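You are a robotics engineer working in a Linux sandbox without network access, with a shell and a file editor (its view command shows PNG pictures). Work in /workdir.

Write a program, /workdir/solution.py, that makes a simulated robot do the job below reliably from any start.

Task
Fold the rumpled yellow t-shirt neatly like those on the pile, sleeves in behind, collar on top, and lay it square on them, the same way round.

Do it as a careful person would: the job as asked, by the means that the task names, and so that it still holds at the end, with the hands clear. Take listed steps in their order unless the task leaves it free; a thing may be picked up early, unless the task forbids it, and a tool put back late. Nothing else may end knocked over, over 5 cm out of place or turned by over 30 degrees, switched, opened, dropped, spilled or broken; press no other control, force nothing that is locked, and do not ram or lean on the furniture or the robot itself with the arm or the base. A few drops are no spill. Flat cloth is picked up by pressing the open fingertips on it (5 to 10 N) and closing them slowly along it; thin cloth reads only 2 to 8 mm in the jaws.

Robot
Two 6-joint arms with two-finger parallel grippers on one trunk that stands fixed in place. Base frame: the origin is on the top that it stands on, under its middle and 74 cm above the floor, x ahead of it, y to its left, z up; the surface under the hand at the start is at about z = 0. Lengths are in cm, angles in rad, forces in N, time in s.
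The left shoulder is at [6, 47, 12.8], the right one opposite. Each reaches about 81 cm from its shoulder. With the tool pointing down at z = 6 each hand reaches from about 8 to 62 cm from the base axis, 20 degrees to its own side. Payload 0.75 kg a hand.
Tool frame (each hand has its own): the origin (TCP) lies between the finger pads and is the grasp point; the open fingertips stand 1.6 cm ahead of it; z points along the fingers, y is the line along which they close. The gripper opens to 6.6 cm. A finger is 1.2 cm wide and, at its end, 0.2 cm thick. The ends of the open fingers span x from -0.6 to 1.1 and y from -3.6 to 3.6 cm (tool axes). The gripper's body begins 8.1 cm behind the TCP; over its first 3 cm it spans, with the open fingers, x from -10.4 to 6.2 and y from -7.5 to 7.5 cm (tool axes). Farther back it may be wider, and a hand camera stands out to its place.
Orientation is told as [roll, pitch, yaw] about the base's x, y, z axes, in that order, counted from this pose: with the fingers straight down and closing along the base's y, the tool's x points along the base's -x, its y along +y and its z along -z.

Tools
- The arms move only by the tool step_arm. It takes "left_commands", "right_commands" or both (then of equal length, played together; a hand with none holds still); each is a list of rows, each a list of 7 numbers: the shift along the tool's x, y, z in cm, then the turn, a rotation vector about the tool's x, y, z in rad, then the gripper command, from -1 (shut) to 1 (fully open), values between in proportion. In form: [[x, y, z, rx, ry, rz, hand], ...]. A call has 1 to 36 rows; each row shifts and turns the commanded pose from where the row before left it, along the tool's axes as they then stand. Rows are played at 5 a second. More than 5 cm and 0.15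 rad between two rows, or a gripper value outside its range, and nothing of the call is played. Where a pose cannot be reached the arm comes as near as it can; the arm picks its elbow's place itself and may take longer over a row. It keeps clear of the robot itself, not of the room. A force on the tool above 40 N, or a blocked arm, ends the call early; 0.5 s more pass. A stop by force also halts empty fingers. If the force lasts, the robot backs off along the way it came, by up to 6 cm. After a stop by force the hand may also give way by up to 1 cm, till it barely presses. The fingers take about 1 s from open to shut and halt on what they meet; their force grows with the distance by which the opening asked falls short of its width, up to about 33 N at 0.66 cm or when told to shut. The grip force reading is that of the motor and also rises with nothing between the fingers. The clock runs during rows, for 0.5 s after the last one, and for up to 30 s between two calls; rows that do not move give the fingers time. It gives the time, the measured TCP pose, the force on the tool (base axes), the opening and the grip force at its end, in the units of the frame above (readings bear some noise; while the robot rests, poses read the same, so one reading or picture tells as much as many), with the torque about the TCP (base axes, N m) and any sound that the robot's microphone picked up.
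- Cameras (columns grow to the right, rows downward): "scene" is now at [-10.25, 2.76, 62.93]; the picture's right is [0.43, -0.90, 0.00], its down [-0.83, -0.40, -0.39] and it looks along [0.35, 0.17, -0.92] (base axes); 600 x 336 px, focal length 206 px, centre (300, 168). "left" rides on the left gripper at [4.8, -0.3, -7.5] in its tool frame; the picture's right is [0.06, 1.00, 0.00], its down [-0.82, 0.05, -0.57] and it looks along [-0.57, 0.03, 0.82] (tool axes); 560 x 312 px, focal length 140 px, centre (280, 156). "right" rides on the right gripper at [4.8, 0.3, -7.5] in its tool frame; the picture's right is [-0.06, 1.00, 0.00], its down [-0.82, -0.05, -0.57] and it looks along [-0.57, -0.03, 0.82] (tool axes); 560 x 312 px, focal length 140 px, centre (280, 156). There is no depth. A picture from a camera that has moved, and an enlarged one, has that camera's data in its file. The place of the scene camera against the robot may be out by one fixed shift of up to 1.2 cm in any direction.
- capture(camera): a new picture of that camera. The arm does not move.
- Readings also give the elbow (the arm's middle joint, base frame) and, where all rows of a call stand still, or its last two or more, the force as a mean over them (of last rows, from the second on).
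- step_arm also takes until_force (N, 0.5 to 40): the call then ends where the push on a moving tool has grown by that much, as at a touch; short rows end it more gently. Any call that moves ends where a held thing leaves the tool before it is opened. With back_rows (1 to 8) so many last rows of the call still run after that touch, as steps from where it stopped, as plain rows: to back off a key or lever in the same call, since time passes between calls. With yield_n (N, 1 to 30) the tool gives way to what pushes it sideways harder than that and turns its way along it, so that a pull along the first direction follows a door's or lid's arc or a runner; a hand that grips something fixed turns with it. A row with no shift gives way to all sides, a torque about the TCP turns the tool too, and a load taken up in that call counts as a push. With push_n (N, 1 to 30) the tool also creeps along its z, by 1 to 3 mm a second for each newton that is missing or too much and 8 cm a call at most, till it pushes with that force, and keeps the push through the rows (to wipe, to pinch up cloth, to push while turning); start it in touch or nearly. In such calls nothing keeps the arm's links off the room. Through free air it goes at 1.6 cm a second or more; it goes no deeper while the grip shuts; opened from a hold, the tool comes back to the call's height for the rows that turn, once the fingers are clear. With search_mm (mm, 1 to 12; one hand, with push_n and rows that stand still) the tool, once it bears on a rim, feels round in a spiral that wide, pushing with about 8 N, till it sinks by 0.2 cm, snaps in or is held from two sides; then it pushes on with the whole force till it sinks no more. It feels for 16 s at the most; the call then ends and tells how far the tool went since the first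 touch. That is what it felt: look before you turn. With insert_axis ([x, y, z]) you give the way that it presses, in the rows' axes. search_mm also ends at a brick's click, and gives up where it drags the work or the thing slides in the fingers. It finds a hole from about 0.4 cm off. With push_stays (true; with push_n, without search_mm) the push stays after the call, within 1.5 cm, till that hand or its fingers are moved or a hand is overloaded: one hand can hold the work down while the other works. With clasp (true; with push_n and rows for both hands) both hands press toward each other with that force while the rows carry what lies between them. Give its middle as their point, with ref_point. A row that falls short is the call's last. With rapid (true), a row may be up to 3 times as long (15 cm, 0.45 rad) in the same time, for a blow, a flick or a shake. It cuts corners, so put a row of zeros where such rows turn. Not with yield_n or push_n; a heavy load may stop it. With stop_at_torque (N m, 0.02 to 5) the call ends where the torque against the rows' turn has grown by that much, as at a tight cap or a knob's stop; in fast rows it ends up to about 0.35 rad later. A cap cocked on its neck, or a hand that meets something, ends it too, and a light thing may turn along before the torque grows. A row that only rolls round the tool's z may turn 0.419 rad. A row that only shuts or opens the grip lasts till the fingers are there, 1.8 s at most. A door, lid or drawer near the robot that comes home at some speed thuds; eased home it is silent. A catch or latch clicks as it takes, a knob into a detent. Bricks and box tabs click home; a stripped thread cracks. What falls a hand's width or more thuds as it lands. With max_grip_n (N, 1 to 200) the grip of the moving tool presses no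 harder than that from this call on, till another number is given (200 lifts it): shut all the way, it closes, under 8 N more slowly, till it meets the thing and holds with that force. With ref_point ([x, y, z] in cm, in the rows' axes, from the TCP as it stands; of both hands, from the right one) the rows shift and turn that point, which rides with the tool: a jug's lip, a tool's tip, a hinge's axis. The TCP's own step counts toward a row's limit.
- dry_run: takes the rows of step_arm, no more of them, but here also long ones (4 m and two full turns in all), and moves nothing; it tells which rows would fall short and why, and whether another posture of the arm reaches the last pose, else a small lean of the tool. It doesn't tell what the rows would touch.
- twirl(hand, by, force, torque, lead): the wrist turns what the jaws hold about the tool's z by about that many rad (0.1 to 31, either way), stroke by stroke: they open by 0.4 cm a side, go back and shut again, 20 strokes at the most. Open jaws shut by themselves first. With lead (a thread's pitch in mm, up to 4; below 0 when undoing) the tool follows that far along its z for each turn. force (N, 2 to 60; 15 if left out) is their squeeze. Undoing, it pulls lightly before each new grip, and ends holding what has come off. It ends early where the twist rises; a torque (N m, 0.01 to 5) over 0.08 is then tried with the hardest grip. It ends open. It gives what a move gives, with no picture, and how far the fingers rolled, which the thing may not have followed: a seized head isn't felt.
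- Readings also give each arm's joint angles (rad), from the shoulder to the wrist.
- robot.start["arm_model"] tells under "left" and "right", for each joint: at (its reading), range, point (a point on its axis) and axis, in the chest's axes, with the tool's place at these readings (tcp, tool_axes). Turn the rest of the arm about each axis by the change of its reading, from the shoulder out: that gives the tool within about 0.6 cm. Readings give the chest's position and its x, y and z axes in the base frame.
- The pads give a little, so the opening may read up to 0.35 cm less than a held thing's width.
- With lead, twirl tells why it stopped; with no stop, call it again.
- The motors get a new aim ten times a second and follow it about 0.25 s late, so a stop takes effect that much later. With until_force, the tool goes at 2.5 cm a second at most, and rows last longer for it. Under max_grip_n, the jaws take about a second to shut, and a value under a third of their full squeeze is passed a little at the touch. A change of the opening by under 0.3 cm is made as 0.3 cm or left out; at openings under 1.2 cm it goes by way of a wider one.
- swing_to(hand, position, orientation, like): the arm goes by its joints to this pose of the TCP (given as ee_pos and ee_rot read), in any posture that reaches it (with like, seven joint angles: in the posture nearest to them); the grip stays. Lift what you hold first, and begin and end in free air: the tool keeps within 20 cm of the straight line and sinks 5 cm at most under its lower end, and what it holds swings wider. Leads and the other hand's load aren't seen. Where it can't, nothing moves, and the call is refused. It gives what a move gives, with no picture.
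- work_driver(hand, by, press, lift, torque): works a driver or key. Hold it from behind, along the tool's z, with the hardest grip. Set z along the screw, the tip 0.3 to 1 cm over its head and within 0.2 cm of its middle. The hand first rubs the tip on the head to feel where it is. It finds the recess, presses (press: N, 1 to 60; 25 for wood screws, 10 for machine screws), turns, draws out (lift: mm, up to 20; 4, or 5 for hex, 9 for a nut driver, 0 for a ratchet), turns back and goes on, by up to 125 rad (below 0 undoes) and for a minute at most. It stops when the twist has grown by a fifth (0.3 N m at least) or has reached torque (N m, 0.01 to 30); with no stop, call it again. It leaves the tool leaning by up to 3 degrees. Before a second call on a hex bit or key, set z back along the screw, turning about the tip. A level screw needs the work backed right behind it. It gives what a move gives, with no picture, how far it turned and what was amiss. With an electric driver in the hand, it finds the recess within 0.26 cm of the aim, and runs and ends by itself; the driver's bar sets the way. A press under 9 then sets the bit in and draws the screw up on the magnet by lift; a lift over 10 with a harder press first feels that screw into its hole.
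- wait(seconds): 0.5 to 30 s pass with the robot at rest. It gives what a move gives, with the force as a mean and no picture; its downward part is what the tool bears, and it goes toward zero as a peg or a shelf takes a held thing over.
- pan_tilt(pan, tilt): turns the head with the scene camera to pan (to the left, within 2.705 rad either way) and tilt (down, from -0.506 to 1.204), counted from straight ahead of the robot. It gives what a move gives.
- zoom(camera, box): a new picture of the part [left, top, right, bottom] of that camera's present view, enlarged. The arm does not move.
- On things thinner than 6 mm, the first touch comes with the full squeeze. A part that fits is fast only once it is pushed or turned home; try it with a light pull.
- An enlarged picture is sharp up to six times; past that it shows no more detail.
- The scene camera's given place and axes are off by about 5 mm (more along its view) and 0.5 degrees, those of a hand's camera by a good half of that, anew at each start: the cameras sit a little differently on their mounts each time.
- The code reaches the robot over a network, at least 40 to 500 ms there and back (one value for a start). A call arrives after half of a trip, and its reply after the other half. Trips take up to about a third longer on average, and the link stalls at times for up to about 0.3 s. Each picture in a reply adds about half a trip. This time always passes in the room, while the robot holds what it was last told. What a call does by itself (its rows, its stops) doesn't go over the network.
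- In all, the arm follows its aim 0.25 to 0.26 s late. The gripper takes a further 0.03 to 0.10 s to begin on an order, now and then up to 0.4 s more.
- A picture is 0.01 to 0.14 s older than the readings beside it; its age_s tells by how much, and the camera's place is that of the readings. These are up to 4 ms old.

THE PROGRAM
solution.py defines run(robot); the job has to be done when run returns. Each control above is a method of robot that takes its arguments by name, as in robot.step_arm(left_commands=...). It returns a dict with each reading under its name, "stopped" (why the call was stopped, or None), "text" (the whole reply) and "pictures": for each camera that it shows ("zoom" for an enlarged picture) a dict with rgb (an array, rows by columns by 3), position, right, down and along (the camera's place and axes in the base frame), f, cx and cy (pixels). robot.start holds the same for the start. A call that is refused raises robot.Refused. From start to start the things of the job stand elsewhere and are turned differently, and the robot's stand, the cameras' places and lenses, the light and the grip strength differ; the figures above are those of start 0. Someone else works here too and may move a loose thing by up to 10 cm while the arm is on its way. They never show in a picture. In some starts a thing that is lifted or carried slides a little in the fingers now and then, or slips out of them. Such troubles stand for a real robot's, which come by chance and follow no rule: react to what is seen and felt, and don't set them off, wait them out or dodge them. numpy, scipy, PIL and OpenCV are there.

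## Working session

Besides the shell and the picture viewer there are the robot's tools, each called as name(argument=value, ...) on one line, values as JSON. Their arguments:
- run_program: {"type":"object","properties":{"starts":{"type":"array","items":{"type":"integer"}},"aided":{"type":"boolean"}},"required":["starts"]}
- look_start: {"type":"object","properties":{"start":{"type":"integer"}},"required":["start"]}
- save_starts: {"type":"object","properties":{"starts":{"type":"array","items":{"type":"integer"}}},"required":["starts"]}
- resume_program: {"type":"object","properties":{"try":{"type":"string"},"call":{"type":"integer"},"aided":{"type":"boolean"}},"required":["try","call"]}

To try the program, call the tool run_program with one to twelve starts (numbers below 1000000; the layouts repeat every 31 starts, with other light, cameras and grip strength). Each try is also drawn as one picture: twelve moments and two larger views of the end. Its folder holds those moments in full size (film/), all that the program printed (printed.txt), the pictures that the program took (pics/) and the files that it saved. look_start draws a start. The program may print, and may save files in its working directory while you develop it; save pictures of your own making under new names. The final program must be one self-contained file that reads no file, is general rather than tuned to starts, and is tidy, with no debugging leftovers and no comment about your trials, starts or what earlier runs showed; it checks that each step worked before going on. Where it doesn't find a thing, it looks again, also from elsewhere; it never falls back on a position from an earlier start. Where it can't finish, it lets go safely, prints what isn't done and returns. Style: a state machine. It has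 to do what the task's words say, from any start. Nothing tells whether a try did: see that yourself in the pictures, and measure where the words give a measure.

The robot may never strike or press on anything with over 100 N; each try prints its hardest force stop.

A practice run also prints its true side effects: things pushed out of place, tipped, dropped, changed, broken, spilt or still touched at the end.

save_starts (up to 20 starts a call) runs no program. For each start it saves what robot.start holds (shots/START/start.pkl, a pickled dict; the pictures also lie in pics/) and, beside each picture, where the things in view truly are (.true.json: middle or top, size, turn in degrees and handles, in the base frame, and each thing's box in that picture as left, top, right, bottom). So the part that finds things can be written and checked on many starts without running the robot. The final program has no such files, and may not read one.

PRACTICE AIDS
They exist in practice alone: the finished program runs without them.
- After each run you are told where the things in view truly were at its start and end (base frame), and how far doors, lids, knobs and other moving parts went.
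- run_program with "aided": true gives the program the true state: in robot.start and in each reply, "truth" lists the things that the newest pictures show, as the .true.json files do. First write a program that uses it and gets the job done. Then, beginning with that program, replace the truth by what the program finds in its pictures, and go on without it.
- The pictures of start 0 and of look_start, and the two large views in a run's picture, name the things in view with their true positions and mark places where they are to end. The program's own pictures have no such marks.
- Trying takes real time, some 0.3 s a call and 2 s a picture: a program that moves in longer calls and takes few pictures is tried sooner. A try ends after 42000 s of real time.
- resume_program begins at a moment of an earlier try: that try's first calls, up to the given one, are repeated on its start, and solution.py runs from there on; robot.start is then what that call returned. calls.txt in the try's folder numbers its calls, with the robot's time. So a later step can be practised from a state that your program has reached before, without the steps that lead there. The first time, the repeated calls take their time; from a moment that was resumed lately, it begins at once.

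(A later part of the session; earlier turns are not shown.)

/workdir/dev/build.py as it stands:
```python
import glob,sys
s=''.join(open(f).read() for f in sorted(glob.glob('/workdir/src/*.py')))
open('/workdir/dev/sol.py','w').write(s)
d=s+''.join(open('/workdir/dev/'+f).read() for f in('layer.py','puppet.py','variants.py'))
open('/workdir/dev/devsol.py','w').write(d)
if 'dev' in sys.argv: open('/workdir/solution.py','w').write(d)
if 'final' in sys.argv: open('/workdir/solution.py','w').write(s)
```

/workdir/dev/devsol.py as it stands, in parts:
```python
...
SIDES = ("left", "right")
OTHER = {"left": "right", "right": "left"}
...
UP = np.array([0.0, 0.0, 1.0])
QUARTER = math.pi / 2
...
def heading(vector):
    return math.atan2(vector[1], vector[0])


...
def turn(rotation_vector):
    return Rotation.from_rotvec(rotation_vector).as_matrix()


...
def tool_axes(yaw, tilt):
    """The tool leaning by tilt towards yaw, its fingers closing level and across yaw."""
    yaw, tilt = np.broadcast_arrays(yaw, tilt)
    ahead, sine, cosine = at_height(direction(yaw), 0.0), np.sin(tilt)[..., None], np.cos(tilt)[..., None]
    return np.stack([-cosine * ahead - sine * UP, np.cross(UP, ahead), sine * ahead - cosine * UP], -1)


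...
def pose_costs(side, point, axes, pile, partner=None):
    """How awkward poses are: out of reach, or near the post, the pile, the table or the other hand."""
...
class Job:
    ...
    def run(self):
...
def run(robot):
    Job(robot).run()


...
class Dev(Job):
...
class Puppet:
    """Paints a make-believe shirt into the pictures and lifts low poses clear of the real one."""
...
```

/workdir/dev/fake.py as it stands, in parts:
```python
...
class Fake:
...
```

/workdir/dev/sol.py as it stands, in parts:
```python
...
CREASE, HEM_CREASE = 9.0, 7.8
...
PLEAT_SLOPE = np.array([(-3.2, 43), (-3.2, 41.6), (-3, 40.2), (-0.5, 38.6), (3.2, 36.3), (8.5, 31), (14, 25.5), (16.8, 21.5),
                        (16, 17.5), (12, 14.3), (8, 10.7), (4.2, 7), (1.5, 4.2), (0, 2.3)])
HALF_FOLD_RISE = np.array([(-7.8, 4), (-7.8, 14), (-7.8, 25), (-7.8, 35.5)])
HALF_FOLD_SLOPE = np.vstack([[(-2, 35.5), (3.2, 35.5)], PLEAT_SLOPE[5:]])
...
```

```bash
cd /workdir && (python dev/fake.py 0,1,2,3,4,5,7,8,9,10,11,12,13,14 "dict(TIME_LIMIT=400,verbose=2)" > /tmp/f1.txt 2>&1 & python dev/fake.py 15,16,17,18,19,21,23,24,26,27,28,29 "dict(TIME_LIMIT=400,verbose=2)" > /tmp/f2.txt 2>&1; wait); cat /tmp/f1.txt /tmp/f2.txt | awk '/=====/{print; late=0} /pile \[/{print substr($0,1,190)} /FOLD_ONTO|FOLD_IN_HALF|LAY_ON_PILE/{late=1} late&&/plan|costs|FOLD_|LAY_|SETBACK|GIVE|Error/{print substr($0,1,60)} !late&&/SETBACK|no plan|GIVE|Error/{print substr($0,1,100)}' | cut -c1-200 | tr '\n' '|' | sed 's/=====/\n/g; s/  */ /g'
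```

```text
 0| pile [23.4 -8.4] -0 strips {'1l': (77.4, [51.0, -15.0], 82), '1r': (56.2, [33.0, 23.0], -98), '-1l': (22.6, [31.0, 19.0], 7), '-1r': (51.8, [47.0, 18.0], -75)}|[89] 143s/4 FOLD_ONTO_PILE| plan [0.0, 0.0, 0.0] 28.0 [] {'l': [(0.5, 0.0, -0.9), (0.|
 1| pile [11.2 22.1] -164 strips {'1l': (38.7, [23.0, -11.0], 90), '1r': (43.6, [21.0, -10.0], -105), '-1l': (41.7, [23.0, -11.0], 90), '-1r': (49.2, [21.0, -12.0], -105)}|[87] 136s/3 FOLD_ONTO_PILE| plan [0.0, 0.0, 0.0] 36.6 [] {'l': [(0.3, 0.5, -0.8), (0.|
 2| pile [ 22.1 -16.5] 4 strips {'1l': (38.3, [30.0, 12.0], 30), '1r': (27.2, [35.0, 19.0], -98), '-1l': (13.5, [31.0, 17.0], 7), '-1r': (22.1, [35.0, 20.0], -68)}|[87] 137s/5 FOLD_ONTO_PILE| plan [0.0, 0.0, 0.0] 24.5 [] {'l': [(0.5, -0.0, -0.9), (0|
 3| pile [13.7 23.3] -180 strips {'1l': (23.1, [27.0, -11.0], 90), '1r': (30.4, [25.0, -10.0], -105), '-1l': (23.2, [27.0, -11.0], 98), '-1r': (29.3, [23.0, -12.0], -112)}|[87] 136s/3 FOLD_ONTO_PILE| plan [0.0, 0.0, 0.0] 50.7 [] {'l': [(0.3, 0.5, -0.8), (0.| costs [ 1. 1. 0. 10.]| costs [9.]| costs [9. 8. 5.]|
 4| pile [ 23.6 -17.8] -21 strips {'1l': (40.4, [28.0, 7.0], 22), '1r': (25.6, [35.0, 17.0], -98), '-1l': (13.6, [31.0, 17.0], 7), '-1r': (12.4, [31.0, 17.0], -53)}|[86] 136s/4 FOLD_ONTO_PILE| plan [0.0, 0.0, 0.0] 30.6 [] {'l': [(0.5, 0.0, -0.9), (0.| costs [ 0. 0. 0. 11.]|
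 5| pile [ 22.4 -21.9] 34 strips {'1l': (8.7, [30.0, 8.0], 30), '1r': (24.1, [33.0, 17.0], -98), '-1l': (13.6, [31.0, 17.0], 7), '-1r': (10.6, [33.0, 15.0], -53)}|[83] 131s/4 FOLD_ONTO_PILE| plan [0.0, 0.0, 0.0] 19.4 [] {'l': [(0.5, 0.0, -0.9), (0.|
 7| pile [ 11.6 -21.1] -31 strips {'1l': (8.1, [34.0, 6.0], 30), '1r': (17.0, [27.0, 10.0], -75), '-1l': (13.7, [31.0, 17.0], 7), '-1r': (3.8, [35.0, 4.0], -38)}|[84] 132s/4 FOLD_ONTO_PILE| plan [0.0, 0.0, 0.0] 37.7 [] {'l': [(0.5, 0.4, -0.8), (0.| costs [0. 1. 0. 7.]|
 8| pile [ 24.3 -23.6] -23 strips {'1l': (17.6, [30.0, 1.0], 15), '1r': (20.4, [33.0, 13.0], -90), '-1l': (13.8, [31.0, 17.0], 7), '-1r': (5.9, [31.0, 15.0], -53)}|[86] 135s/4 FOLD_ONTO_PILE| no plan [(0.0, 97.6), (0.0, 84.2), (0.0, 83.3)]| SETBACK [86] 135s/9 l [33. 47. 24.] w1.50 q[ 0.1 -0.2 1.|[86] 135s/9 FOLD_IN_HALF| plan [0.0] 12.8 [] {'l': [(0.5, 0.2, -0.9), (0.5, 0.8, -0|[105] 167s/9 LAY_ON_PILE| plan [0.0, 0.0, 0.0] 11.2 [] {'l': [(0.5, 0.0, -0.9), (0.|
 9| pile [ 27. -23.9] 17 strips {'1l': (4.4, [32.0, 6.0], 30), '1r': (16.5, [19.0, 12.0], -68), '-1l': (13.5, [31.0, 17.0], 7), '-1r': (9.5, [29.0, 15.0], -53)}|[83] 131s/4 FOLD_ONTO_PILE| plan [0.0, 0.0, 0.0] 20.5 [] {'l': [(0.5, 0.0, -0.9), (1.|
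 10| pile [20.2 16.6] -153 strips {'1l': (49.0, [29.0, -17.0], 90), '1r': (98.7, [23.0, -16.0], -112), '-1l': (33.2, [25.0, -20.0], 112), '-1r': (87.3, [24.0, -17.0], -128)}|[157] 262s/6 FOLD_ONTO_PILE| plan [0.0, 0.0, 0.0] 23.3 [] {'l': [(0.5, 0.0, -0.9), (0.|
 11| pile [ 20.8 -13.7] 17 strips {'1l': (54.9, [49.0, -13.0], 82), '1r': (38.1, [33.0, 21.0], -98), '-1l': (13.8, [31.0, 17.0], 7), '-1r': (25.5, [41.0, 16.0], -68)}|[88] 138s/4 FOLD_ONTO_PILE| plan [0.0, 0.0, 0.0] 22.3 [] {'l': [(0.5, -0.0, -0.9), (0|
 12| pile [ 28.2 -24. ] -12 strips {'1l': (6.9, [30.0, 3.0], 22), '1r': (19.6, [33.0, 13.0], -90), '-1l': (13.5, [31.0, 17.0], 7), '-1r': (6.1, [31.0, 15.0], -53)}|[83] 131s/4 FOLD_ONTO_PILE| plan [0.0, 0.0, 0.0] 69.7 [] {'l': [(0.5, 0.0, -0.9), (1.| costs [ 0. 0. 0. 62.]| costs [39.]| costs [23. 4. 1.]|
 13| pile [ 28. -31.6] 35 strips {'1l': (2.8, [33.0, 0.0], 38), '1r': (5.7, [18.0, 6.0], -60), '-1l': (4.8, [17.0, 4.0], 68), '-1r': (4.3, [23.0, 11.0], -60)}|[84] 133s/4 FOLD_ONTO_PILE| plan [0.0, 0.0, 0.0] 47.7 [] {'l': [(0.5, -0.0, -0.9), (1| costs [ 0. 0. 1. 14.]| costs [9.]| costs [ 5. 7. 11.]|
 14| pile [ 29.7 -24. ] 9 strips {'1l': (4.6, [32.0, 6.0], 30), '1r': (16.1, [21.0, 10.0], -68), '-1l': (13.6, [31.0, 17.0], 7), '-1r': (7.1, [29.0, 15.0], -53)}|[84] 134s/4 FOLD_ONTO_PILE| plan [0.0, 0.0, 0.0] 24.9 [] {'l': [(0.5, -0.0, -0.9), (1| costs [0. 0. 0. 6.]|
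 15| pile [ 13.7 -22.6] 2 strips {'1l': (8.1, [30.0, 8.0], 30), '1r': (19.7, [31.0, 13.0], -98), '-1l': (13.5, [31.0, 17.0], 7), '-1r': (4.5, [34.0, 4.0], -30)}|[84] 133s/4 FOLD_ONTO_PILE| plan [0.0, 0.0, 0.0] 23.7 [] {'l': [(0.4, 0.3, -0.9), (0.|
 16| pile [ 28.5 -32.2] -18 strips {'1l': (3.5, [32.0, -1.0], 22), '1r': (8.1, [21.0, 10.0], -68), '-1l': (9.9, [17.0, 6.0], 75), '-1r': (3.3, [33.0, 6.0], -38)}|[84] 132s/4 FOLD_ONTO_PILE| no plan [(0.0, 1120.7), (0.0, 1118.7), (0.0, 1117.7)]| SETBACK [84] 132s/6 l [33. 47. 24.] w1.50 q[ 0.6 -0.2 1.|[84] 132s/6 FOLD_IN_HALF| plan [0.0] 11.9 [] {'l': [(0.5, 0.0, -0.9), (0.7, 0.4, -0|[103] 163s/6 LAY_ON_PILE| plan [0.0, 0.0, 0.0] 29.0 [] {'l': [(0.5, -0.0, -0.9), (0| costs [ 1. 10. 24.]|
 17| pile [ 29.3 -29.1] -29 strips {'1l': (3.9, [32.0, 1.0], 22), '1r': (12.4, [19.0, 10.0], -68), '-1l': (13.6, [31.0, 17.0], 7), '-1r': (5.3, [30.0, 8.0], -30)}|[86] 136s/4 FOLD_ONTO_PILE| no plan [(0.0, 1033.2), (0.0, 1031.1), (0.0, 1030.0)]| SETBACK [86] 136s/10 l [33. 47. 24.] w1.50 q[ 0.4 -0.1 1|[86] 136s/10 FOLD_IN_HALF| plan [0.0] 12.9 [] {'l': [(0.5, 0.0, -0.9), (0.7, 0.4, -0|[105] 167s/10 LAY_ON_PILE| plan [0.0, 0.0, 0.0] 23.4 [] {'l': [(0.5, 0.0, -0.9), (0.| costs [ 1. 4. 12.]|
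 18| pile [ 1.7 24. ] 160 strips {'1l': (39.7, [21.0, -11.0], 82), '1r': (37.3, [21.0, -7.0], -98), '-1l': (44.1, [21.0, -9.0], 82), '-1r': (44.5, [21.0, -10.0], -105)}|[87] 137s/3 FOLD_ONTO_PILE| plan [0.0, 0.0, 0.0] 66.1 [] {'l': [(0.3, 0.5, -0.8), (0.| costs [ 0. 0. 1. 10.]| costs [8.]| costs [7. 9. 8.]|
 19| pile [ 6.3 -21.8] -7 strips {'1l': (7.6, [30.0, 8.0], 30), '1r': (17.6, [31.0, 4.0], -75), '-1l': (13.6, [31.0, 17.0], 7), '-1r': (3.2, [33.0, 4.0], -38)}|[88] 143s/4 FOLD_ONTO_PILE| plan [0.0, 0.0, 0.0] 27.9 [] {'l': [(0.4, 0.3, -0.9), (0.|
 21| pile [ 10.5 -19.7] 17 strips {'1l': (24.4, [41.0, -11.0], 82), '1r': (24.7, [35.0, 11.0], -90), '-1l': (14.0, [31.0, 17.0], 7), '-1r': (5.2, [33.0, 6.0], -38)}|[88] 142s/4 FOLD_ONTO_PILE| plan [0.0, 0.0, 0.0] 23.9 [] {'l': [(0.4, 0.3, -0.9), (0.|
 23| pile [22.5 8.3] 179 strips {'1l': (98.4, [25.0, -26.0], 112), '1r': (337.8, [25.0, 38.0], -105), '-1l': (59.6, [23.0, -26.0], 112), '-1r': (170.0, [15.0, -17.0], -172)}|[98] 170s/4 FOLD_ONTO_PILE| plan [0.0, 0.0, 0.0] 36.1 [] {'l': [(0.5, 0.1, -0.9), (0.|
 24| pile [ 14.3 -23.4] -2 strips {'1l': (7.4, [30.0, 8.0], 30), '1r': (18.3, [21.0, 10.0], -68), '-1l': (13.5, [31.0, 17.0], 7), '-1r': (4.7, [34.0, 4.0], -30)}|[84] 131s/4 FOLD_ONTO_PILE| plan [0.0, 0.0, 0.0] 26.1 [] {'l': [(0.4, 0.3, -0.9), (0.|
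 26| pile [ 8.9 -19.9] 31 strips {'1l': (17.2, [34.0, 8.0], 30), '1r': (19.6, [31.0, 11.0], -82), '-1l': (13.5, [31.0, 17.0], 7), '-1r': (3.5, [33.0, 4.0], -38)}|[88] 143s/4 FOLD_ONTO_PILE| plan [0.0, 0.0, 0.0] 27.9 [] {'l': [(0.4, 0.3, -0.9), (0.|
 27| pile [ 16.9 -22.4] -8 strips {'1l': (8.3, [30.0, 8.0], 30), '1r': (19.1, [33.0, 13.0], -90), '-1l': (13.5, [31.0, 17.0], 7), '-1r': (6.1, [31.0, 15.0], -53)}|[84] 134s/4 FOLD_ONTO_PILE| plan [0.0, 0.0, 0.0] 29.1 [] {'l': [(0.5, -0.0, -0.9), (1|
 28| pile [ 22.8 -14.7] 26 strips {'1l': (39.5, [28.0, 12.0], 30), '1r': (37.6, [33.0, 21.0], -98), '-1l': (13.8, [31.0, 17.0], 7), '-1r': (26.4, [39.0, 18.0], -68)}|[86] 136s/4 FOLD_ONTO_PILE| plan [0.0, 0.0, 0.0] 21.5 [] {'l': [(0.5, 0.0, -0.9), (0.|
 29| pile [ 6.1 -22.6] 2 strips {'1l': (6.3, [36.0, 2.0], 30), '1r': (15.2, [26.0, -5.0], -53), '-1l': (13.5, [31.0, 17.0], 7), '-1r': (2.7, [33.0, 2.0], -38)}|[84] 132s/4 FOLD_ONTO_PILE| plan [0.0, 0.0, 0.0] 31.4 [] {'l': [(0.5, 0.4, -0.8), (0.|
```

```bash
cd /workdir && cat > dev/t_edge.py <<'EOF'
import sys; sys.path.insert(0,'/workdir/dev')
from fake import *
import devsol as D,os,io,contextlib
os.makedirs('/workdir/runs/fake_start25',exist_ok=True); os.chdir('/workdir/runs/fake_start25')
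for s in sys.argv[1].split(','):
    V={**D.BASE,'verbose':0,'TIME_LIMIT':400,**eval(sys.argv[2] if len(sys.argv)>2 else '{}')}; p=D.Puppet(Fake(int(s)),False,V); j=D.Dev(p,V,p); plans=[]
    f=p.planned; p.planned=lambda job,best:(plans.append(best[0]),f(job,best))
    with contextlib.redirect_stdout(io.StringIO()): j.run()
    E=D.EdgePlan
    for P in plans:
        if not isinstance(P,E): continue
        print('==',s,round(P.cost,1))
        seq={x:[P.starts[x]]+[q for l in P.legs for q in l[x]] for x in SIDES}
        for x in SIDES:
            o=[]
            for (q,R),(q2,_) in zip(seq[x],seq[OTHER[x]]):
                g=turn(np.outer(E.SWIVEL,UP))@turn(np.outer(E.PITCH,(-P.edge_of[x],0,0)))@turn(np.outer(E.ROLL,(0,-1,0)))
                best=min(((np.abs(turn(heading(q2-q)*UP)@g@u-R).sum((1,2)),k) for k,u in enumerate(tool_axes(np.array([QUARTER,-QUARTER]),0.0))),key=lambda t:t[0].min()); i=best[0].argmin()
                o.append('z%.0f:%.0f/%.0f/%.0f(%.0f)'%(q[2],*np.degrees([E.ROLL[i],E.PITCH[i],E.SWIVEL[i]]),pose_costs(x,q,R,P.pile,q2)))
            print(x[0],best[1],' '.join(o))
EOF
python dev/t_edge.py 25,19,3,13; python dev/t_edge.py 25 "dict(DIRECT=False)"
```

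```text
== 25 18.8
l 0 z0:28/0/0(1) z4:28/0/0(1) z15:43/15/0(0) z25:58/30/0(0) z36:58/30/0(0) z47:58/30/0(0) z48:58/30/0(0) z49:73/30/0(0) z49:73/30/0(0) z49:88/30/0(1) z48:88/30/0(0) z46:88/30/0(0) z45:88/30/0(0) z42:73/30/0(1) z37:73/30/0(0) z32:73/30/0(0) z28:73/15/0(1) z24:58/15/0(0) z20:58/15/0(0) z17:58/15/0(0) z13:43/15/0(0) z10:43/15/0(0) z8:43/15/0(1)
r 1 z0:28/30/-15(1) z4:43/30/-15(1) z15:58/30/-15(0) z25:58/45/0(0) z36:58/45/0(0) z47:58/45/0(0) z48:58/45/0(0) z49:58/45/0(0) z49:58/45/0(0) z49:58/45/0(0) z48:58/45/0(0) z46:58/45/0(0) z45:58/45/0(0) z42:58/45/0(0) z37:58/45/0(0) z32:58/30/0(0) z28:58/15/0(0) z24:58/15/0(0) z20:58/15/0(0) z17:58/15/0(0) z13:43/15/0(0) z10:43/15/0(0) z8:43/15/0(1)
== 19 27.9
l 0 z0:28/15/15(1) z4:43/15/15(2) z15:43/30/0(0) z25:58/45/0(0) z36:58/45/0(0) z47:58/45/0(0) z48:58/45/0(0) z49:58/45/0(0) z49:73/45/0(0) z49:88/45/0(1) z48:88/45/0(1) z46:88/45/0(0) z45:73/45/0(0) z42:73/45/0(0) z37:73/30/0(0) z32:58/15/-15(0) z28:43/0/-15(1) z24:43/0/-15(0) z20:43/0/0(0) z17:43/0/0(0) z13:43/0/0(0) z10:43/0/0(0) z8:43/0/0(1)
r 0 z0:28/0/0(1) z4:28/0/0(1) z15:43/15/0(0) z25:58/30/0(0) z36:58/45/0(0) z47:58/60/0(1) z48:58/60/0(0) z49:58/60/0(0) z49:43/60/0(0) z49:28/60/0(4) z48:28/60/0(4) z46:28/60/0(4) z45:28/60/0(3) z42:28/45/0(4) z37:28/30/0(1) z32:28/30/0(0) z28:28/30/0(0) z24:28/30/0(0) z20:28/30/0(0) z17:28/30/0(0) z13:28/30/-15(0) z10:28/30/-15(1) z8:28/30/-15(2)
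== 3 50.7
l 1 z0:28/30/-15(4) z4:43/30/-15(2) z15:43/45/-15(0) z25:43/60/-15(0) z36:43/60/-15(0) z47:43/75/-15(0) z48:43/60/-15(0) z49:43/45/-15(0) z49:43/45/-15(0) z49:43/45/-15(10) z48:43/45/-15(9) z46:43/45/-15(9) z45:43/30/-15(8) z42:43/30/0(5) z37:43/30/0(1) z32:43/30/0(0) z28:28/30/15(0) z24:28/30/15(0) z20:28/30/15(0) z17:28/30/15(0) z13:28/30/0(2) z10:28/30/0(3) z8:28/30/0(4)
r 1 z0:28/0/0(1) z4:28/0/0(1) z15:43/0/0(0) z25:43/0/-15(0) z36:58/0/-30(0) z47:73/0/-30(3) z48:73/0/-30(1) z49:73/15/-15(1) z49:73/30/-15(0) z49:88/30/0(0) z48:88/30/0(0) z46:88/30/0(0) z45:88/30/0(1) z42:73/30/0(0) z37:73/30/0(0) z32:73/30/0(0) z28:58/30/0(1) z24:58/30/0(0) z20:58/30/0(0) z17:43/30/0(0) z13:43/15/0(0) z10:43/15/0(0) z8:43/15/0(1)
== 13 47.7
l 1 z0:28/0/0(1) z4:28/0/0(1) z15:43/15/0(0) z25:58/30/0(0) z36:58/30/0(0) z47:73/30/0(0) z48:73/30/0(0) z49:88/30/0(0) z49:88/30/0(1) z49:118/30/0(14) z48:118/45/0(9) z46:118/60/15(5) z45:118/60/15(5) z42:118/60/0(5) z37:103/60/-15(5) z32:103/60/-15(7) z28:103/60/-15(11) z24:88/45/-30(5) z20:73/30/-30(1) z17:73/15/-15(1) z13:58/15/-15(1) z10:58/15/-15(0) z8:58/15/-15(2)
r 1 z0:28/30/0(1) z4:28/30/0(1) z15:43/45/0(0) z25:43/45/0(0) z36:43/45/0(0) z47:43/60/0(0) z48:43/60/0(0) z49:43/60/0(0) z49:43/60/0(0) z49:43/60/0(0) z48:43/60/0(0) z46:43/60/0(0) z45:43/45/0(0) z42:43/45/0(0) z37:43/45/0(0) z32:43/45/0(1) z28:43/45/0(1) z24:43/45/0(0) z20:43/30/0(0) z17:43/30/0(0) z13:43/15/0(0) z10:43/15/0(0) z8:43/15/0(1)
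== 25 18.4
l 0 z0:28/0/0(1) z4:28/0/0(1) z14:43/15/0(0) z25:43/30/0(0) z36:43/30/0(0) z36:43/30/0(0) z36:43/30/0(0) z31:43/30/0(0) z26:43/30/0(0) z22:43/30/0(0) z18:43/30/0(0) z14:43/30/0(0) z11:43/15/0(0) z7:28/15/0(1) z4:28/15/0(1) z2:28/15/0(1)
r 1 z0:28/30/-15(1) z4:43/30/-15(1) z14:43/45/-15(0) z25:43/60/-15(0) z36:43/75/-15(1) z36:43/75/0(0) z36:43/60/0(0) z31:43/45/0(0) z26:43/45/0(0) z22:43/30/0(0) z18:43/30/0(0) z14:43/30/0(0) z11:43/30/0(0) z7:28/15/0(1) z4:28/15/0(1) z2:28/15/0(1)
== 25 10.5
l 1 z0:28/0/0(1) z4:28/0/0(1) z11:43/0/0(0) z18:43/15/0(0) z25:58/15/0(0) z26:58/15/0(0) z27:58/15/0(0) z27:58/15/0(0) z27:58/15/0(1) z25:58/15/0(1) z22:58/15/0(0) z20:58/15/0(0) z17:58/15/0(0) z13:43/15/0(0) z10:43/15/0(0) z8:43/15/0(1)
r 1 z0:28/15/0(1) z4:28/15/0(1) z11:43/15/0(0) z18:58/15/0(0) z25:58/15/0(0) z26:58/15/0(0) z27:58/15/0(0) z27:58/15/0(0) z27:58/15/0(1) z25:58/15/0(1) z22:58/15/0(0) z20:58/15/0(0) z17:58/15/0(0) z13:43/15/0(0) z10:43/15/0(0) z8:43/15/0(1)
```

```bash
cd /workdir && cat > dev/variants.py <<'EOF'


BASE = dict(air=0, verbose=1, TIME_LIMIT=125, MOST_SETBACKS=2, refolds=3, lenient=1)
TABLE = dict(DIRECT=False)
HIGHER = dict(HALF_FOLD_RISE=[(-7.8, 4), (-7.8, 14), (-7.8, 25), (-7.8, 37.3)], HALF_FOLD_SLOPE=[(-2, 37.3), (3.2, 36.3)] + PLEAT_SLOPE[5:].tolist())
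SLIM = dict(HEM_CREASE=6.8)
VAR = {25: {}, 9: {**SLIM}, 5: dict(SPREAD=0.8), 2: {**SLIM}, 24: dict(SPREAD=0.0), 29: {}, 21: {**SLIM, 'SPREAD': 0.8},
       14: {**TABLE}, 12: {**TABLE, **SLIM}, 8: {**TABLE, **HIGHER}, 27: {**TABLE, **HIGHER, **SLIM}, 13: {**TABLE}}
EOF
python dev/build.py dev && python dev/fake.py 27,13 "dict(TIME_LIMIT=400,**D.VAR[int(s)])" 2>&1 | grep -v 'press\|laid' | cut -c1-200 | tail -22
```

```text
[4] 3s/1 SHAKE_OUT
   plan [4.2, 10.0] 0.4 ['left', ([34.0, 17.0], 38)] {'l': [(-81, 20), (-81, 72), (-51, 12)]} 0.1s
   plan [4.0, 15.6] 0.4 [([30.0, -1.0], -180)] {'l': [(-51, 12), (-19, 24), (-19, 12)], 'r': [(23, 5), (75, 24), (75, 0)]} 0.2s
[34] 50s/3 look area 1070 print 62 collar 0.15 hems [16.1, 19.2] | folded () len 33.7 top 1.9 hem(r 7.89 s -0.31) side-1(26.6..0.2 r 0.04 b 0.1) side1(32.3..-3.1 r 1.49 b 1.9) print [ -2.9 -11.8] wr 0
[34] 50s/3 LAY_BY_SHOULDERS
   plan [32.0, 3.9] 0.7 [([31.0, 10.0], 0)] {'r': [(95, 10), (56, 48), (56, 24)], 'l': [(-27, 15), (-66, 24), (-66, 12)]} 0.2s
[51] 79s/4 look area 1467 print 62 collar 0.14 hems [0.0, 16.6] | folded () len 43.3 top 0.7 hem(r 0.00 s 0.00) side-1(15.3..15.3 r 0.00 b 0.0) side1(15.3..15.3 r 0.00 b 0.0) print [ -0.  -14.8] wr 0
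[51] 79s/4 FOLD_FIRST_SIDE
   plan [3.5, 6.4, 6.4, 52.3] 1.8 [1, ([33.0, 0.0], 38)] {'l': [(0, 35), (38, 12), (38, 24)], 'r': [(0, 5), (38, 72), (38, 12)]} 0.2s
[68] 109s/4 look area 1103 print 63 | folded (1,) len 43.5 top 0.7 hem(r 0.04 s 0.00) side-1(15.4..15.3 r 0.04 b 0.1) side1(8.9..8.0 r 0.04 b 0.1) print [  0.  -14.8] wr 0
[68] 109s/4 FOLD_SECOND_SIDE
   plan [0.0, 26.8] 0.8 [] {'l': [(37, 5), (33, 36), (37, 12)], 'r': [(37, 0), (33, 0), (37, 0)]} 0.2s
[84] 133s/5 look area 729 print 62 | folded (1, -1) len 43.2 top 0.7 hem(r 0.04 s -0.00) side-1(8.9..7.9 r 0.04 b 0.1) side1(8.8..7.8 r 0.03 b 0.0) print [ -0.  -14.7] wr 0
[84] 133s/5 FOLD_IN_HALF
   plan [0.0] 16.6 [] {'l': [(0.5, -0.0, -0.9), (0.7, 0.4, -0.6), (0.5, 0.2, -0.9)], 'r': [(0.5, 0.4, -0.8), (0.5, 0.9, -0.2), (0.5, 0.2, -0.9)]} 0.2s
[104] 168s/5 look area 393 print 60 | folded (1, -1) len 21.2 top 0.8 hem(r 0.03 s 0.00) side-1(9.1..9.1 r 0.03 b 0.0) side1(9.1..9.1 r 0.02 b 0.0) print [ -0.  -14.4] wr 0
[104] 168s/5 LAY_ON_PILE
   plan [0.0, 0.0, 0.0] 30.2 [] {'l': [(0.5, 0.0, -0.9), (0.8, 0.3, -0.5), (0.9, -0.4, 0.1), (0.9, -0.1, -0.5)], 'r': [(0.5, 0.2, -0.9), (0.7, 0.4, -0.6), (0.5, 0.4, -0.8), (0.7, 0.2, -0.7)]} 0.6s
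   find_pile err 0.26 shift 0.0
[121] 197s/6 CHECK_PILE
[122] 201s/6 DONE
The shirt lies folded on the pile.
```

run_program(starts=[25,9,5,2,24,29,21,14,12,8,27,13], aided=true)

```text
start 25: the program ran to its end; ended at 200 s after 112 calls; force stops 3, the hardest at 41 N; side effects: none; picture: runs/017_start25/film.png
truly, at the start (base frame, cm): yellow t-shirt middle [7.6, 15.0, 2.6], its own corners (two of the hem, then the upper outer ends) [[9.4, 14.5, 0.1], [5.4, 19.9, 0.1], [2.9, 23.2, 0.5], [14.9, 8.4, 0.1]], the middle of its top edge [6.3, 26.4, 0.1], 24% lying open; folded yellow t-shirt middle [24.6, -21.5, 5.2], turned -68.0 degrees; folded yellow t-shirt middle [25.0, -21.2, 3.1], turned -67.0 degrees; folded yellow t-shirt middle [24.7, -21.8, 1.0], turned -69.0 degrees; lunch box lid middle [47.7, 56.9, 6.7], turned to -0.0 degrees (shut 0.0, open 105.0); lunch box middle [48.0, 57.0, 2.2], turned -78.0 degrees; water bottle middle [48.0, -85.0, 10.7], turned -78.0 degrees
truly, at the end (base frame, cm): yellow t-shirt middle [30.7, 7.4, 0.7], its own corners (two of the hem, then the upper outer ends) [[8.0, 1.4, 0.2], [11.2, -3.9, 0.2], [37.7, 19.2, 0.1], [43.4, 8.8, 1.1]], the middle of its top edge [48.1, 15.3, 0.2], 50% lying open; folded yellow t-shirt middle [25.0, -21.2, 3.1], turned -67.0 degrees; folded yellow t-shirt middle [24.6, -21.5, 5.2], turned -68.0 degrees; lunch box middle [48.0, 57.0, 2.2], turned -78.0 degrees; folded yellow t-shirt middle [24.7, -21.8, 1.0], turned -69.0 degrees; lunch box lid middle [47.7, 56.9, 6.7], turned to -0.0 degrees (shut 0.0, open 105.0)
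truly, parts that move: lunch box lid turns from 0 (shut) to 105 (open) degrees: -0 at the start, -0 to -0 on the way, -0 at the end

start 9: the program ran to its end; ended at 190 s after 126 calls; force stops 0; side effects: none; picture: runs/017_start9/film.png
truly, at the start (base frame, cm): yellow t-shirt middle [12.2, 20.8, 2.6], its own corners (two of the hem, then the upper outer ends) [[13.9, 20.0, 0.1], [11.0, 26.0, 0.1], [9.2, 29.8, 0.5], [18.1, 12.9, 0.1]], the middle of its top edge [13.2, 32.3, 0.1], 24% lying open; folded yellow t-shirt middle [26.7, -23.2, 5.2], turned -73.0 degrees; lunch box lid middle [52.7, 61.9, 6.7], turned to -0.0 degrees (shut 0.0, open 105.0); folded yellow t-shirt middle [27.1, -22.5, 3.1], turned -72.0 degrees; folded yellow t-shirt middle [26.8, -23.0, 1.0], turned -75.0 degrees; lunch box middle [53.0, 62.0, 2.2], turned -78.0 degrees; water bottle middle [53.0, -80.0, 10.7], turned -78.0 degrees
truly, at the end (base frame, cm): yellow t-shirt middle [22.1, -22.9, 7.3], its own corners (two of the hem, then the upper outer ends) [[21.5, -14.9, 0.2], [32.9, -29.4, 6.5], [24.9, -33.9, 1.6], [21.5, -19.1, 8.2]], the middle of its top edge [33.1, -20.4, 6.7], 31% lying open; folded yellow t-shirt middle [26.7, -23.2, 5.2], turned -73.0 degrees; folded yellow t-shirt middle [27.1, -22.5, 3.1], turned -72.0 degrees; folded yellow t-shirt middle [26.8, -23.0, 1.0], turned -75.0 degrees; lunch box lid middle [52.7, 61.9, 6.7], turned to -0.0 degrees (shut 0.0, open 105.0); lunch box middle [53.0, 62.0, 2.2], turned -78.0 degrees
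truly, parts that move: lunch box lid turns from 0 (shut) to 105 (open) degrees: -0 at the start, -0 to -0 on the way, -0 at the end

start 5: the program ran to its end; ended at 229 s after 137 calls; force stops 0; side effects: none; picture: runs/017_start5/film.png
truly, at the start (base frame, cm): yellow t-shirt middle [13.0, 19.6, 2.6], its own corners (two of the hem, then the upper outer ends) [[14.5, 18.4, 0.1], [13.2, 25.0, 0.1], [12.4, 29.1, 0.5], [16.8, 10.5, 0.1]], the middle of its top edge [16.9, 30.5, 0.1], 24% lying open; water bottle middle [53.0, -75.0, 10.7], turned -78.0 degrees; folded yellow t-shirt middle [22.7, -22.1, 5.2], turned -58.0 degrees; folded yellow t-shirt middle [22.8, -21.8, 3.1], turned -56.0 degrees; folded yellow t-shirt middle [22.7, -22.6, 1.0], turned -59.0 degrees; lunch box lid middle [52.7, 66.9, 6.7], turned to -0.0 degrees (shut 0.0, open 105.0); lunch box middle [53.0, 67.0, 2.2], turned -78.0 degrees
truly, at the end (base frame, cm): yellow t-shirt middle [20.4, -26.3, 7.5], its own corners (two of the hem, then the upper outer ends) [[22.9, -16.2, 6.4], [27.0, -29.6, 2.4], [17.0, -29.9, 6.8], [17.3, -24.9, 7.3]], the middle of its top edge [27.2, -20.1, 7.8], 29% lying open; folded yellow t-shirt middle [22.7, -22.1, 5.2], turned -58.0 degrees; folded yellow t-shirt middle [22.8, -21.8, 3.1], turned -56.0 degrees; folded yellow t-shirt middle [22.7, -22.6, 1.0], turned -59.0 degrees; lunch box lid middle [52.7, 66.9, 6.7], turned to -0.0 degrees (shut 0.0, open 105.0); lunch box middle [53.0, 67.0, 2.2], turned -78.0 degrees
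truly, parts that move: lunch box lid turns from 0 (shut) to 105 (open) degrees: -0 at the start, -0 to -0 on the way, -0 at the end

start 2: the program ran to its end; ended at 151 s after 89 calls; force stops 0; side effects: none; picture: runs/017_start2/film.png
truly, at the start (base frame, cm): yellow t-shirt middle [17.7, 20.9, 2.6], its own corners (two of the hem, then the upper outer ends) [[19.3, 19.9, 0.1], [17.1, 26.2, 0.1], [15.6, 30.1, 0.5], [22.8, 12.4, 0.1]], the middle of its top edge [19.8, 32.2, 0.1], 24% lying open; lunch box lid middle [52.7, 61.9, 6.7], turned to -0.0 degrees (shut 0.0, open 105.0); water bottle middle [53.0, -80.0, 10.7], turned -78.0 degrees; folded yellow t-shirt middle [22.8, -16.9, 5.2], turned -86.0 degrees; folded yellow t-shirt middle [23.6, -16.0, 3.1], turned -85.0 degrees; folded yellow t-shirt middle [23.1, -16.8, 1.0], turned -88.0 degrees; lunch box middle [53.0, 62.0, 2.2], turned -78.0 degrees
truly, at the end (base frame, cm): yellow t-shirt middle [33.1, 12.0, 0.7], its own corners (two of the hem, then the upper outer ends) [[11.1, 24.3, 0.4], [12.6, -0.1, 0.2], [40.7, -1.8, 0.1], [45.3, 20.7, 2.2]], the middle of its top edge [51.7, 14.4, 1.6], 81% lying open; lunch box lid middle [52.7, 61.9, 6.7], turned to -0.0 degrees (shut 0.0, open 105.0); lunch box middle [53.0, 62.0, 2.2], turned -78.0 degrees; folded yellow t-shirt middle [22.8, -16.9, 5.2], turned -86.0 degrees; lid middle [53.0, -80.0, 21.0], turned -78.0 degrees; folded yellow t-shirt middle [23.6, -16.0, 3.1], turned -85.0 degrees; folded yellow t-shirt middle [23.1, -16.8, 1.0], turned -88.0 degrees; water bottle middle [53.0, -80.0, 10.7], turned -78.0 degrees
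truly, parts that move: lunch box lid turns from 0 (shut) to 105 (open) degrees: -0 at the start, -0 to -0 on the way, -0 at the end

start 24: the program ran to its end; ended at 128 s after 69 calls; force stops 0; side effects: none; picture: runs/017_start24/film.png
truly, at the start (base frame, cm): yellow t-shirt middle [18.5, 20.9, 2.6], its own corners (two of the hem, then the upper outer ends) [[20.4, 20.4, 0.1], [16.3, 25.7, 0.1], [13.7, 29.1, 0.5], [26.0, 14.4, 0.1]], the middle of its top edge [17.1, 32.3, 0.1], 24% lying open; water bottle middle [53.0, -80.0, 10.7], turned -78.0 degrees; folded yellow t-shirt middle [13.9, -23.2, 5.2], turned -92.0 degrees; folded yellow t-shirt middle [14.5, -22.9, 3.1], turned -91.0 degrees; folded yellow t-shirt middle [13.9, -23.7, 1.0], turned -94.0 degrees
truly, at the end (base frame, cm): yellow t-shirt middle [35.4, -2.2, 0.8], its own corners (two of the hem, then the upper outer ends) [[18.0, 11.8, 0.2], [13.1, -2.6, 0.2], [34.6, -23.1, 0.7], [45.1, -4.1, 0.3]], the middle of its top edge [54.1, -6.4, 0.2], 72% lying open; lunch box lid middle [52.7, 61.9, 6.7], turned to -0.0 degrees (shut 0.0, open 105.0); lunch box middle [53.0, 62.0, 2.2], turned -78.0 degrees; folded yellow t-shirt middle [13.9, -23.2, 5.2], turned -92.0 degrees; folded yellow t-shirt middle [14.5, -22.9, 3.1], turned -91.0 degrees; lid middle [53.0, -80.0, 21.0], turned -78.0 degrees; folded yellow t-shirt middle [13.9, -23.7, 1.0], turned -94.0 degrees; water bottle middle [53.0, -80.0, 10.7], turned -78.0 degrees
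truly, parts that move: lunch box lid turns from 0 (shut) to 105 (open) degrees: -0 at the start, -0 to -0 on the way, -0 at the end

start 29: the program ran to its end; ended at 162 s after 90 calls; force stops 0; side effects: none; picture: runs/017_start29/film.png
truly, at the start (base frame, cm): yellow t-shirt middle [10.1, 14.0, 2.6], its own corners (two of the hem, then the upper outer ends) [[11.8, 13.0, 0.1], [9.4, 19.3, 0.1], [7.9, 23.2, 0.5], [15.4, 5.6, 0.1]], the middle of its top edge [12.0, 25.3, 0.1], 24% lying open; lunch box lid middle [47.7, 56.9, 6.7], turned to -0.0 degrees (shut 0.0, open 105.0); lunch box middle [48.0, 57.0, 2.2], turned -78.0 degrees; water bottle middle [48.0, -85.0, 10.7], turned -78.0 degrees; folded yellow t-shirt middle [6.2, -21.8, 5.2], turned -89.0 degrees
truly, at the end (base frame, cm): yellow t-shirt middle [33.2, 0.2, 0.8], its own corners (two of the hem, then the upper outer ends) [[19.5, 19.5, 0.2], [9.2, 3.0, 0.2], [29.6, -22.1, 0.4], [40.3, -1.0, 0.1]], the middle of its top edge [50.5, -7.3, 0.2], 69% lying open; lunch box lid middle [47.7, 56.9, 6.7], turned to -0.0 degrees (shut 0.0, open 105.0); lunch box middle [48.0, 57.0, 2.2], turned -78.0 degrees; lid middle [48.0, -85.0, 21.0], turned -78.0 degrees; folded yellow t-shirt middle [6.2, -21.8, 5.2], turned -89.0 degrees; folded yellow t-shirt middle [7.0, -21.2, 3.1], turned -88.0 degrees; folded yellow t-shirt middle [6.2, -22.0, 1.0], turned -91.0 degrees; water bottle middle [48.0, -85.0, 10.7], turned -78.0 degrees
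truly, parts that move: lunch box lid turns from 0 (shut) to 105 (open) degrees: -0 at the start, -0 to -0 on the way, -0 at the end

start 21: the program ran to its end; ended at 128 s after 65 calls; force stops 0; side effects: none; picture: runs/017_start21/film.png
truly, at the start (base frame, cm): yellow t-shirt middle [2.4, 16.9, 2.6], its own corners (two of the hem, then the upper outer ends) [[4.3, 16.5, 0.1], [0.1, 21.7, 0.1], [-2.5, 25.0, 0.5], [10.0, 10.5, 0.1]], the middle of its top edge [0.8, 28.3, 0.1], 24% lying open; water bottle middle [43.0, -75.0, 10.7], turned -78.0 degrees; lunch box lid middle [42.7, 66.9, 6.7], turned to -0.0 degrees (shut 0.0, open 105.0); folded yellow t-shirt middle [10.8, -20.8, 5.2], turned -74.0 degrees; lunch box middle [43.0, 67.0, 2.2], turned -78.0 degrees; folded yellow t-shirt middle [11.2, -20.1, 3.1], turned -73.0 degrees; folded yellow t-shirt middle [10.9, -20.6, 1.0], turned -75.0 degrees
truly, at the end (base frame, cm): yellow t-shirt middle [24.2, 11.5, 0.6], its own corners (two of the hem, then the upper outer ends) [[39.1, -8.9, 0.7], [49.8, 18.3, 1.4], [22.4, 36.9, 0.1], [15.8, 1.4, 0.1]], the middle of its top edge [12.5, 16.5, 0.2], 83% lying open; lunch box lid middle [42.7, 66.9, 6.7], turned to -0.0 degrees (shut 0.0, open 105.0); lid middle [43.0, -75.0, 21.0], turned -78.0 degrees; lunch box middle [43.0, 67.0, 2.2], turned -78.0 degrees; water bottle middle [43.0, -75.0, 10.7], turned -78.0 degrees; folded yellow t-shirt middle [10.8, -20.8, 5.2], turned -74.0 degrees; folded yellow t-shirt middle [11.2, -20.1, 3.1], turned -73.0 degrees; folded yellow t-shirt middle [10.9, -20.6, 1.0], turned -75.0 degrees
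truly, parts that move: lunch box lid turns from 0 (shut) to 105 (open) degrees: -0 at the start, -0 to -0 on the way, -0 at the end

start 14: the program ran to its end; ended at 249 s after 176 calls; force stops 0; side effects: none; picture: runs/017_start14/film.png
truly, at the start (base frame, cm): yellow t-shirt middle [18.6, 8.4, 2.6], its own corners (two of the hem, then the upper outer ends) [[20.3, 7.8, 0.1], [16.8, 13.5, 0.1], [14.5, 17.0, 0.5], [25.3, 1.2, 0.1]], the middle of its top edge [18.2, 19.9, 0.1], 24% lying open; folded yellow t-shirt middle [29.6, -24.9, 5.2], turned -82.0 degrees; folded yellow t-shirt middle [30.3, -23.8, 3.1], turned -81.0 degrees; folded yellow t-shirt middle [29.8, -24.5, 1.0], turned -83.0 degrees
truly, at the end (base frame, cm): yellow t-shirt middle [32.2, 4.4, 1.7], its own corners (two of the hem, then the upper outer ends) [[32.3, 13.4, 0.2], [41.2, 1.9, 0.2], [31.3, -5.6, 1.2], [29.1, 7.5, 2.2]], the middle of its top edge [41.4, 8.0, 0.2], 29% lying open; lunch box lid middle [52.7, 51.9, 6.7], turned to -0.0 degrees (shut 0.0, open 105.0); folded yellow t-shirt middle [29.6, -24.9, 5.2], turned -82.0 degrees; lunch box middle [53.0, 52.0, 2.2], turned -78.0 degrees; folded yellow t-shirt middle [30.3, -23.8, 3.1], turned -81.0 degrees; folded yellow t-shirt middle [29.8, -24.5, 1.0], turned -83.0 degrees
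truly, parts that move: lunch box lid turns from 0 (shut) to 105 (open) degrees: -0 at the start, -0 to -0 on the way, -0 at the end

start 12: the program ran to its end; ended at 142 s after 78 calls; force stops 0; side effects: none; picture: runs/017_start12/film.png
truly, at the start (base frame, cm): yellow t-shirt middle [17.2, 20.6, 2.6], its own corners (two of the hem, then the upper outer ends) [[18.6, 19.3, 0.1], [17.7, 26.0, 0.1], [17.1, 30.1, 0.5], [20.4, 11.3, 0.1]], the middle of its top edge [21.7, 31.2, 0.1], 24% lying open; folded yellow t-shirt middle [30.0, -26.0, 5.2], turned -102.0 degrees; folded yellow t-shirt middle [30.6, -26.3, 3.1], turned -101.0 degrees; folded yellow t-shirt middle [29.9, -26.6, 1.0], turned -104.0 degrees; lunch box lid middle [52.7, 61.9, 6.7], turned to -0.0 degrees (shut 0.0, open 105.0); water bottle middle [53.0, -80.0, 10.7], turned -78.0 degrees; lunch box middle [53.0, 62.0, 2.2], turned -78.0 degrees
truly, at the end (base frame, cm): yellow t-shirt middle [31.5, 5.3, 0.9], its own corners (two of the hem, then the upper outer ends) [[12.6, -5.9, 0.6], [10.6, -3.5, 0.1], [38.0, 18.0, 0.1], [44.5, 7.7, 0.8]], the middle of its top edge [48.7, 13.3, 0.2], 44% lying open; folded yellow t-shirt middle [30.0, -26.0, 5.2], turned -102.0 degrees; lunch box lid middle [52.7, 61.9, 6.7], turned to -0.0 degrees (shut 0.0, open 105.0); folded yellow t-shirt middle [30.6, -26.3, 3.1], turned -101.0 degrees; folded yellow t-shirt middle [29.9, -26.6, 1.0], turned -104.0 degrees; lunch box middle [53.0, 62.0, 2.2], turned -78.0 degrees; lid middle [53.0, -80.0, 21.0], turned -78.0 degrees; water bottle middle [53.0, -80.0, 10.7], turned -78.0 degrees
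truly, parts that move: lunch box lid turns from 0 (shut) to 105 (open) degrees: -0 at the start, -0 to -0 on the way, -0 at the end

start 8: the program ran to its end; ended at 149 s after 93 calls; force stops 0; side effects: none; picture: runs/017_start8/film.png
truly, at the start (base frame, cm): yellow t-shirt middle [10.9, 16.4, 2.6], its own corners (two of the hem, then the upper outer ends) [[12.5, 15.4, 0.1], [10.3, 21.7, 0.1], [8.8, 25.6, 0.5], [16.0, 7.9, 0.1]], the middle of its top edge [13.0, 27.7, 0.1], 24% lying open; lunch box lid middle [47.7, 56.9, 6.7], turned to -0.0 degrees (shut 0.0, open 105.0); folded yellow t-shirt middle [23.0, -24.3, 5.2], turned -114.0 degrees; folded yellow t-shirt middle [23.5, -23.9, 3.1], turned -113.0 degrees; lunch box middle [48.0, 57.0, 2.2], turned -78.0 degrees; folded yellow t-shirt middle [22.7, -24.0, 1.0], turned -115.0 degrees; water bottle middle [48.0, -85.0, 10.7], turned -78.0 degrees
truly, at the end (base frame, cm): yellow t-shirt middle [28.8, 10.8, 0.8], its own corners (two of the hem, then the upper outer ends) [[18.4, 32.1, 0.2], [7.7, 17.6, 0.2], [20.9, -8.1, 1.2], [35.2, 2.8, 0.1]], the middle of its top edge [44.7, 0.1, 0.2], 74% lying open; lunch box lid middle [47.7, 56.9, 6.7], turned to -0.0 degrees (shut 0.0, open 105.0); lunch box middle [48.0, 57.0, 2.2], turned -78.0 degrees; folded yellow t-shirt middle [23.0, -24.3, 5.2], turned -114.0 degrees; folded yellow t-shirt middle [23.5, -23.9, 3.1], turned -113.0 degrees; folded yellow t-shirt middle [22.7, -24.0, 1.0], turned -115.0 degrees; lid middle [48.0, -85.0, 21.0], turned -78.0 degrees; water bottle middle [48.0, -85.0, 10.7], turned -78.0 degrees
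truly, parts that move: lunch box lid turns from 0 (shut) to 105 (open) degrees: -0 at the start, -0 to -0 on the way, -0 at the end

start 27: the program ran to its end; ended at 153 s after 76 calls; force stops 0; side effects: none; picture: runs/017_start27/film.png
truly, at the start (base frame, cm): yellow t-shirt middle [16.4, 12.3, 2.6], its own corners (two of the hem, then the upper outer ends) [[18.3, 11.9, 0.1], [14.1, 17.1, 0.1], [11.5, 20.4, 0.5], [24.0, 5.9, 0.1]], the middle of its top edge [14.8, 23.7, 0.1], 24% lying open; folded yellow t-shirt middle [17.5, -22.7, 5.2], turned -97.0 degrees; folded yellow t-shirt middle [18.1, -22.8, 3.1], turned -96.0 degrees; lunch box lid middle [52.7, 51.9, 6.7], turned to -0.0 degrees (shut 0.0, open 105.0); folded yellow t-shirt middle [17.4, -23.5, 1.0], turned -99.0 degrees; lunch box middle [53.0, 52.0, 2.2], turned -78.0 degrees
truly, at the end (base frame, cm): yellow t-shirt middle [31.6, 7.4, 0.9], its own corners (two of the hem, then the upper outer ends) [[12.7, -3.2, 0.5], [12.2, -3.9, 0.6], [35.5, 20.2, 0.1], [44.5, 11.3, 0.7]], the middle of its top edge [49.1, 14.7, 1.6], 45% lying open; lunch box lid middle [52.7, 51.9, 6.7], turned to -0.0 degrees (shut 0.0, open 105.0); lunch box middle [53.0, 52.0, 2.2], turned -78.0 degrees; folded yellow t-shirt middle [17.5, -22.7, 5.2], turned -97.0 degrees; folded yellow t-shirt middle [18.1, -22.8, 3.1], turned -96.0 degrees; folded yellow t-shirt middle [17.4, -23.5, 1.0], turned -99.0 degrees
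truly, parts that move: lunch box lid turns from 0 (shut) to 105 (open) degrees: -0 at the start, -0 to -0 on the way, -0 at the end

start 13: the program ran to its end; ended at 151 s after 77 calls; force stops 0; side effects: none; picture: runs/017_start13/film.png
truly, at the start (base frame, cm): yellow t-shirt middle [24.5, 3.7, 2.6], its own corners (two of the hem, then the upper outer ends) [[25.9, 2.4, 0.1], [25.1, 9.0, 0.1], [24.5, 13.2, 0.5], [27.6, -5.6, 0.1]], the middle of its top edge [29.1, 14.3, 0.1], 24% lying open; folded yellow t-shirt middle [28.6, -32.8, 5.2], turned -57.0 degrees; folded yellow t-shirt middle [28.7, -32.5, 3.1], turned -56.0 degrees; folded yellow t-shirt middle [28.6, -33.4, 1.0], turned -59.0 degrees; lunch box lid middle [52.7, 51.9, 6.7], turned to -0.0 degrees (shut 0.0, open 105.0)
truly, at the end (base frame, cm): yellow t-shirt middle [36.0, 2.8, 1.1], its own corners (two of the hem, then the upper outer ends) [[15.2, -5.5, 0.2], [16.2, -9.5, 0.2], [39.2, 13.7, 0.1], [48.4, 6.2, 1.2]], the middle of its top edge [53.0, 10.8, 1.3], 47% lying open; folded yellow t-shirt middle [28.6, -32.8, 5.2], turned -57.0 degrees; folded yellow t-shirt middle [28.7, -32.5, 3.1], turned -56.0 degrees; lunch box lid middle [52.7, 51.9, 6.7], turned to -0.0 degrees (shut 0.0, open 105.0); folded yellow t-shirt middle [28.6, -33.4, 1.0], turned -59.0 degrees; lunch box middle [53.0, 52.0, 2.2], turned -78.0 degrees
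truly, parts that move: lunch box lid turns from 0 (shut) to 105 (open) degrees: -0 at the start, -0 to -0 on the way, -0 at the end
```

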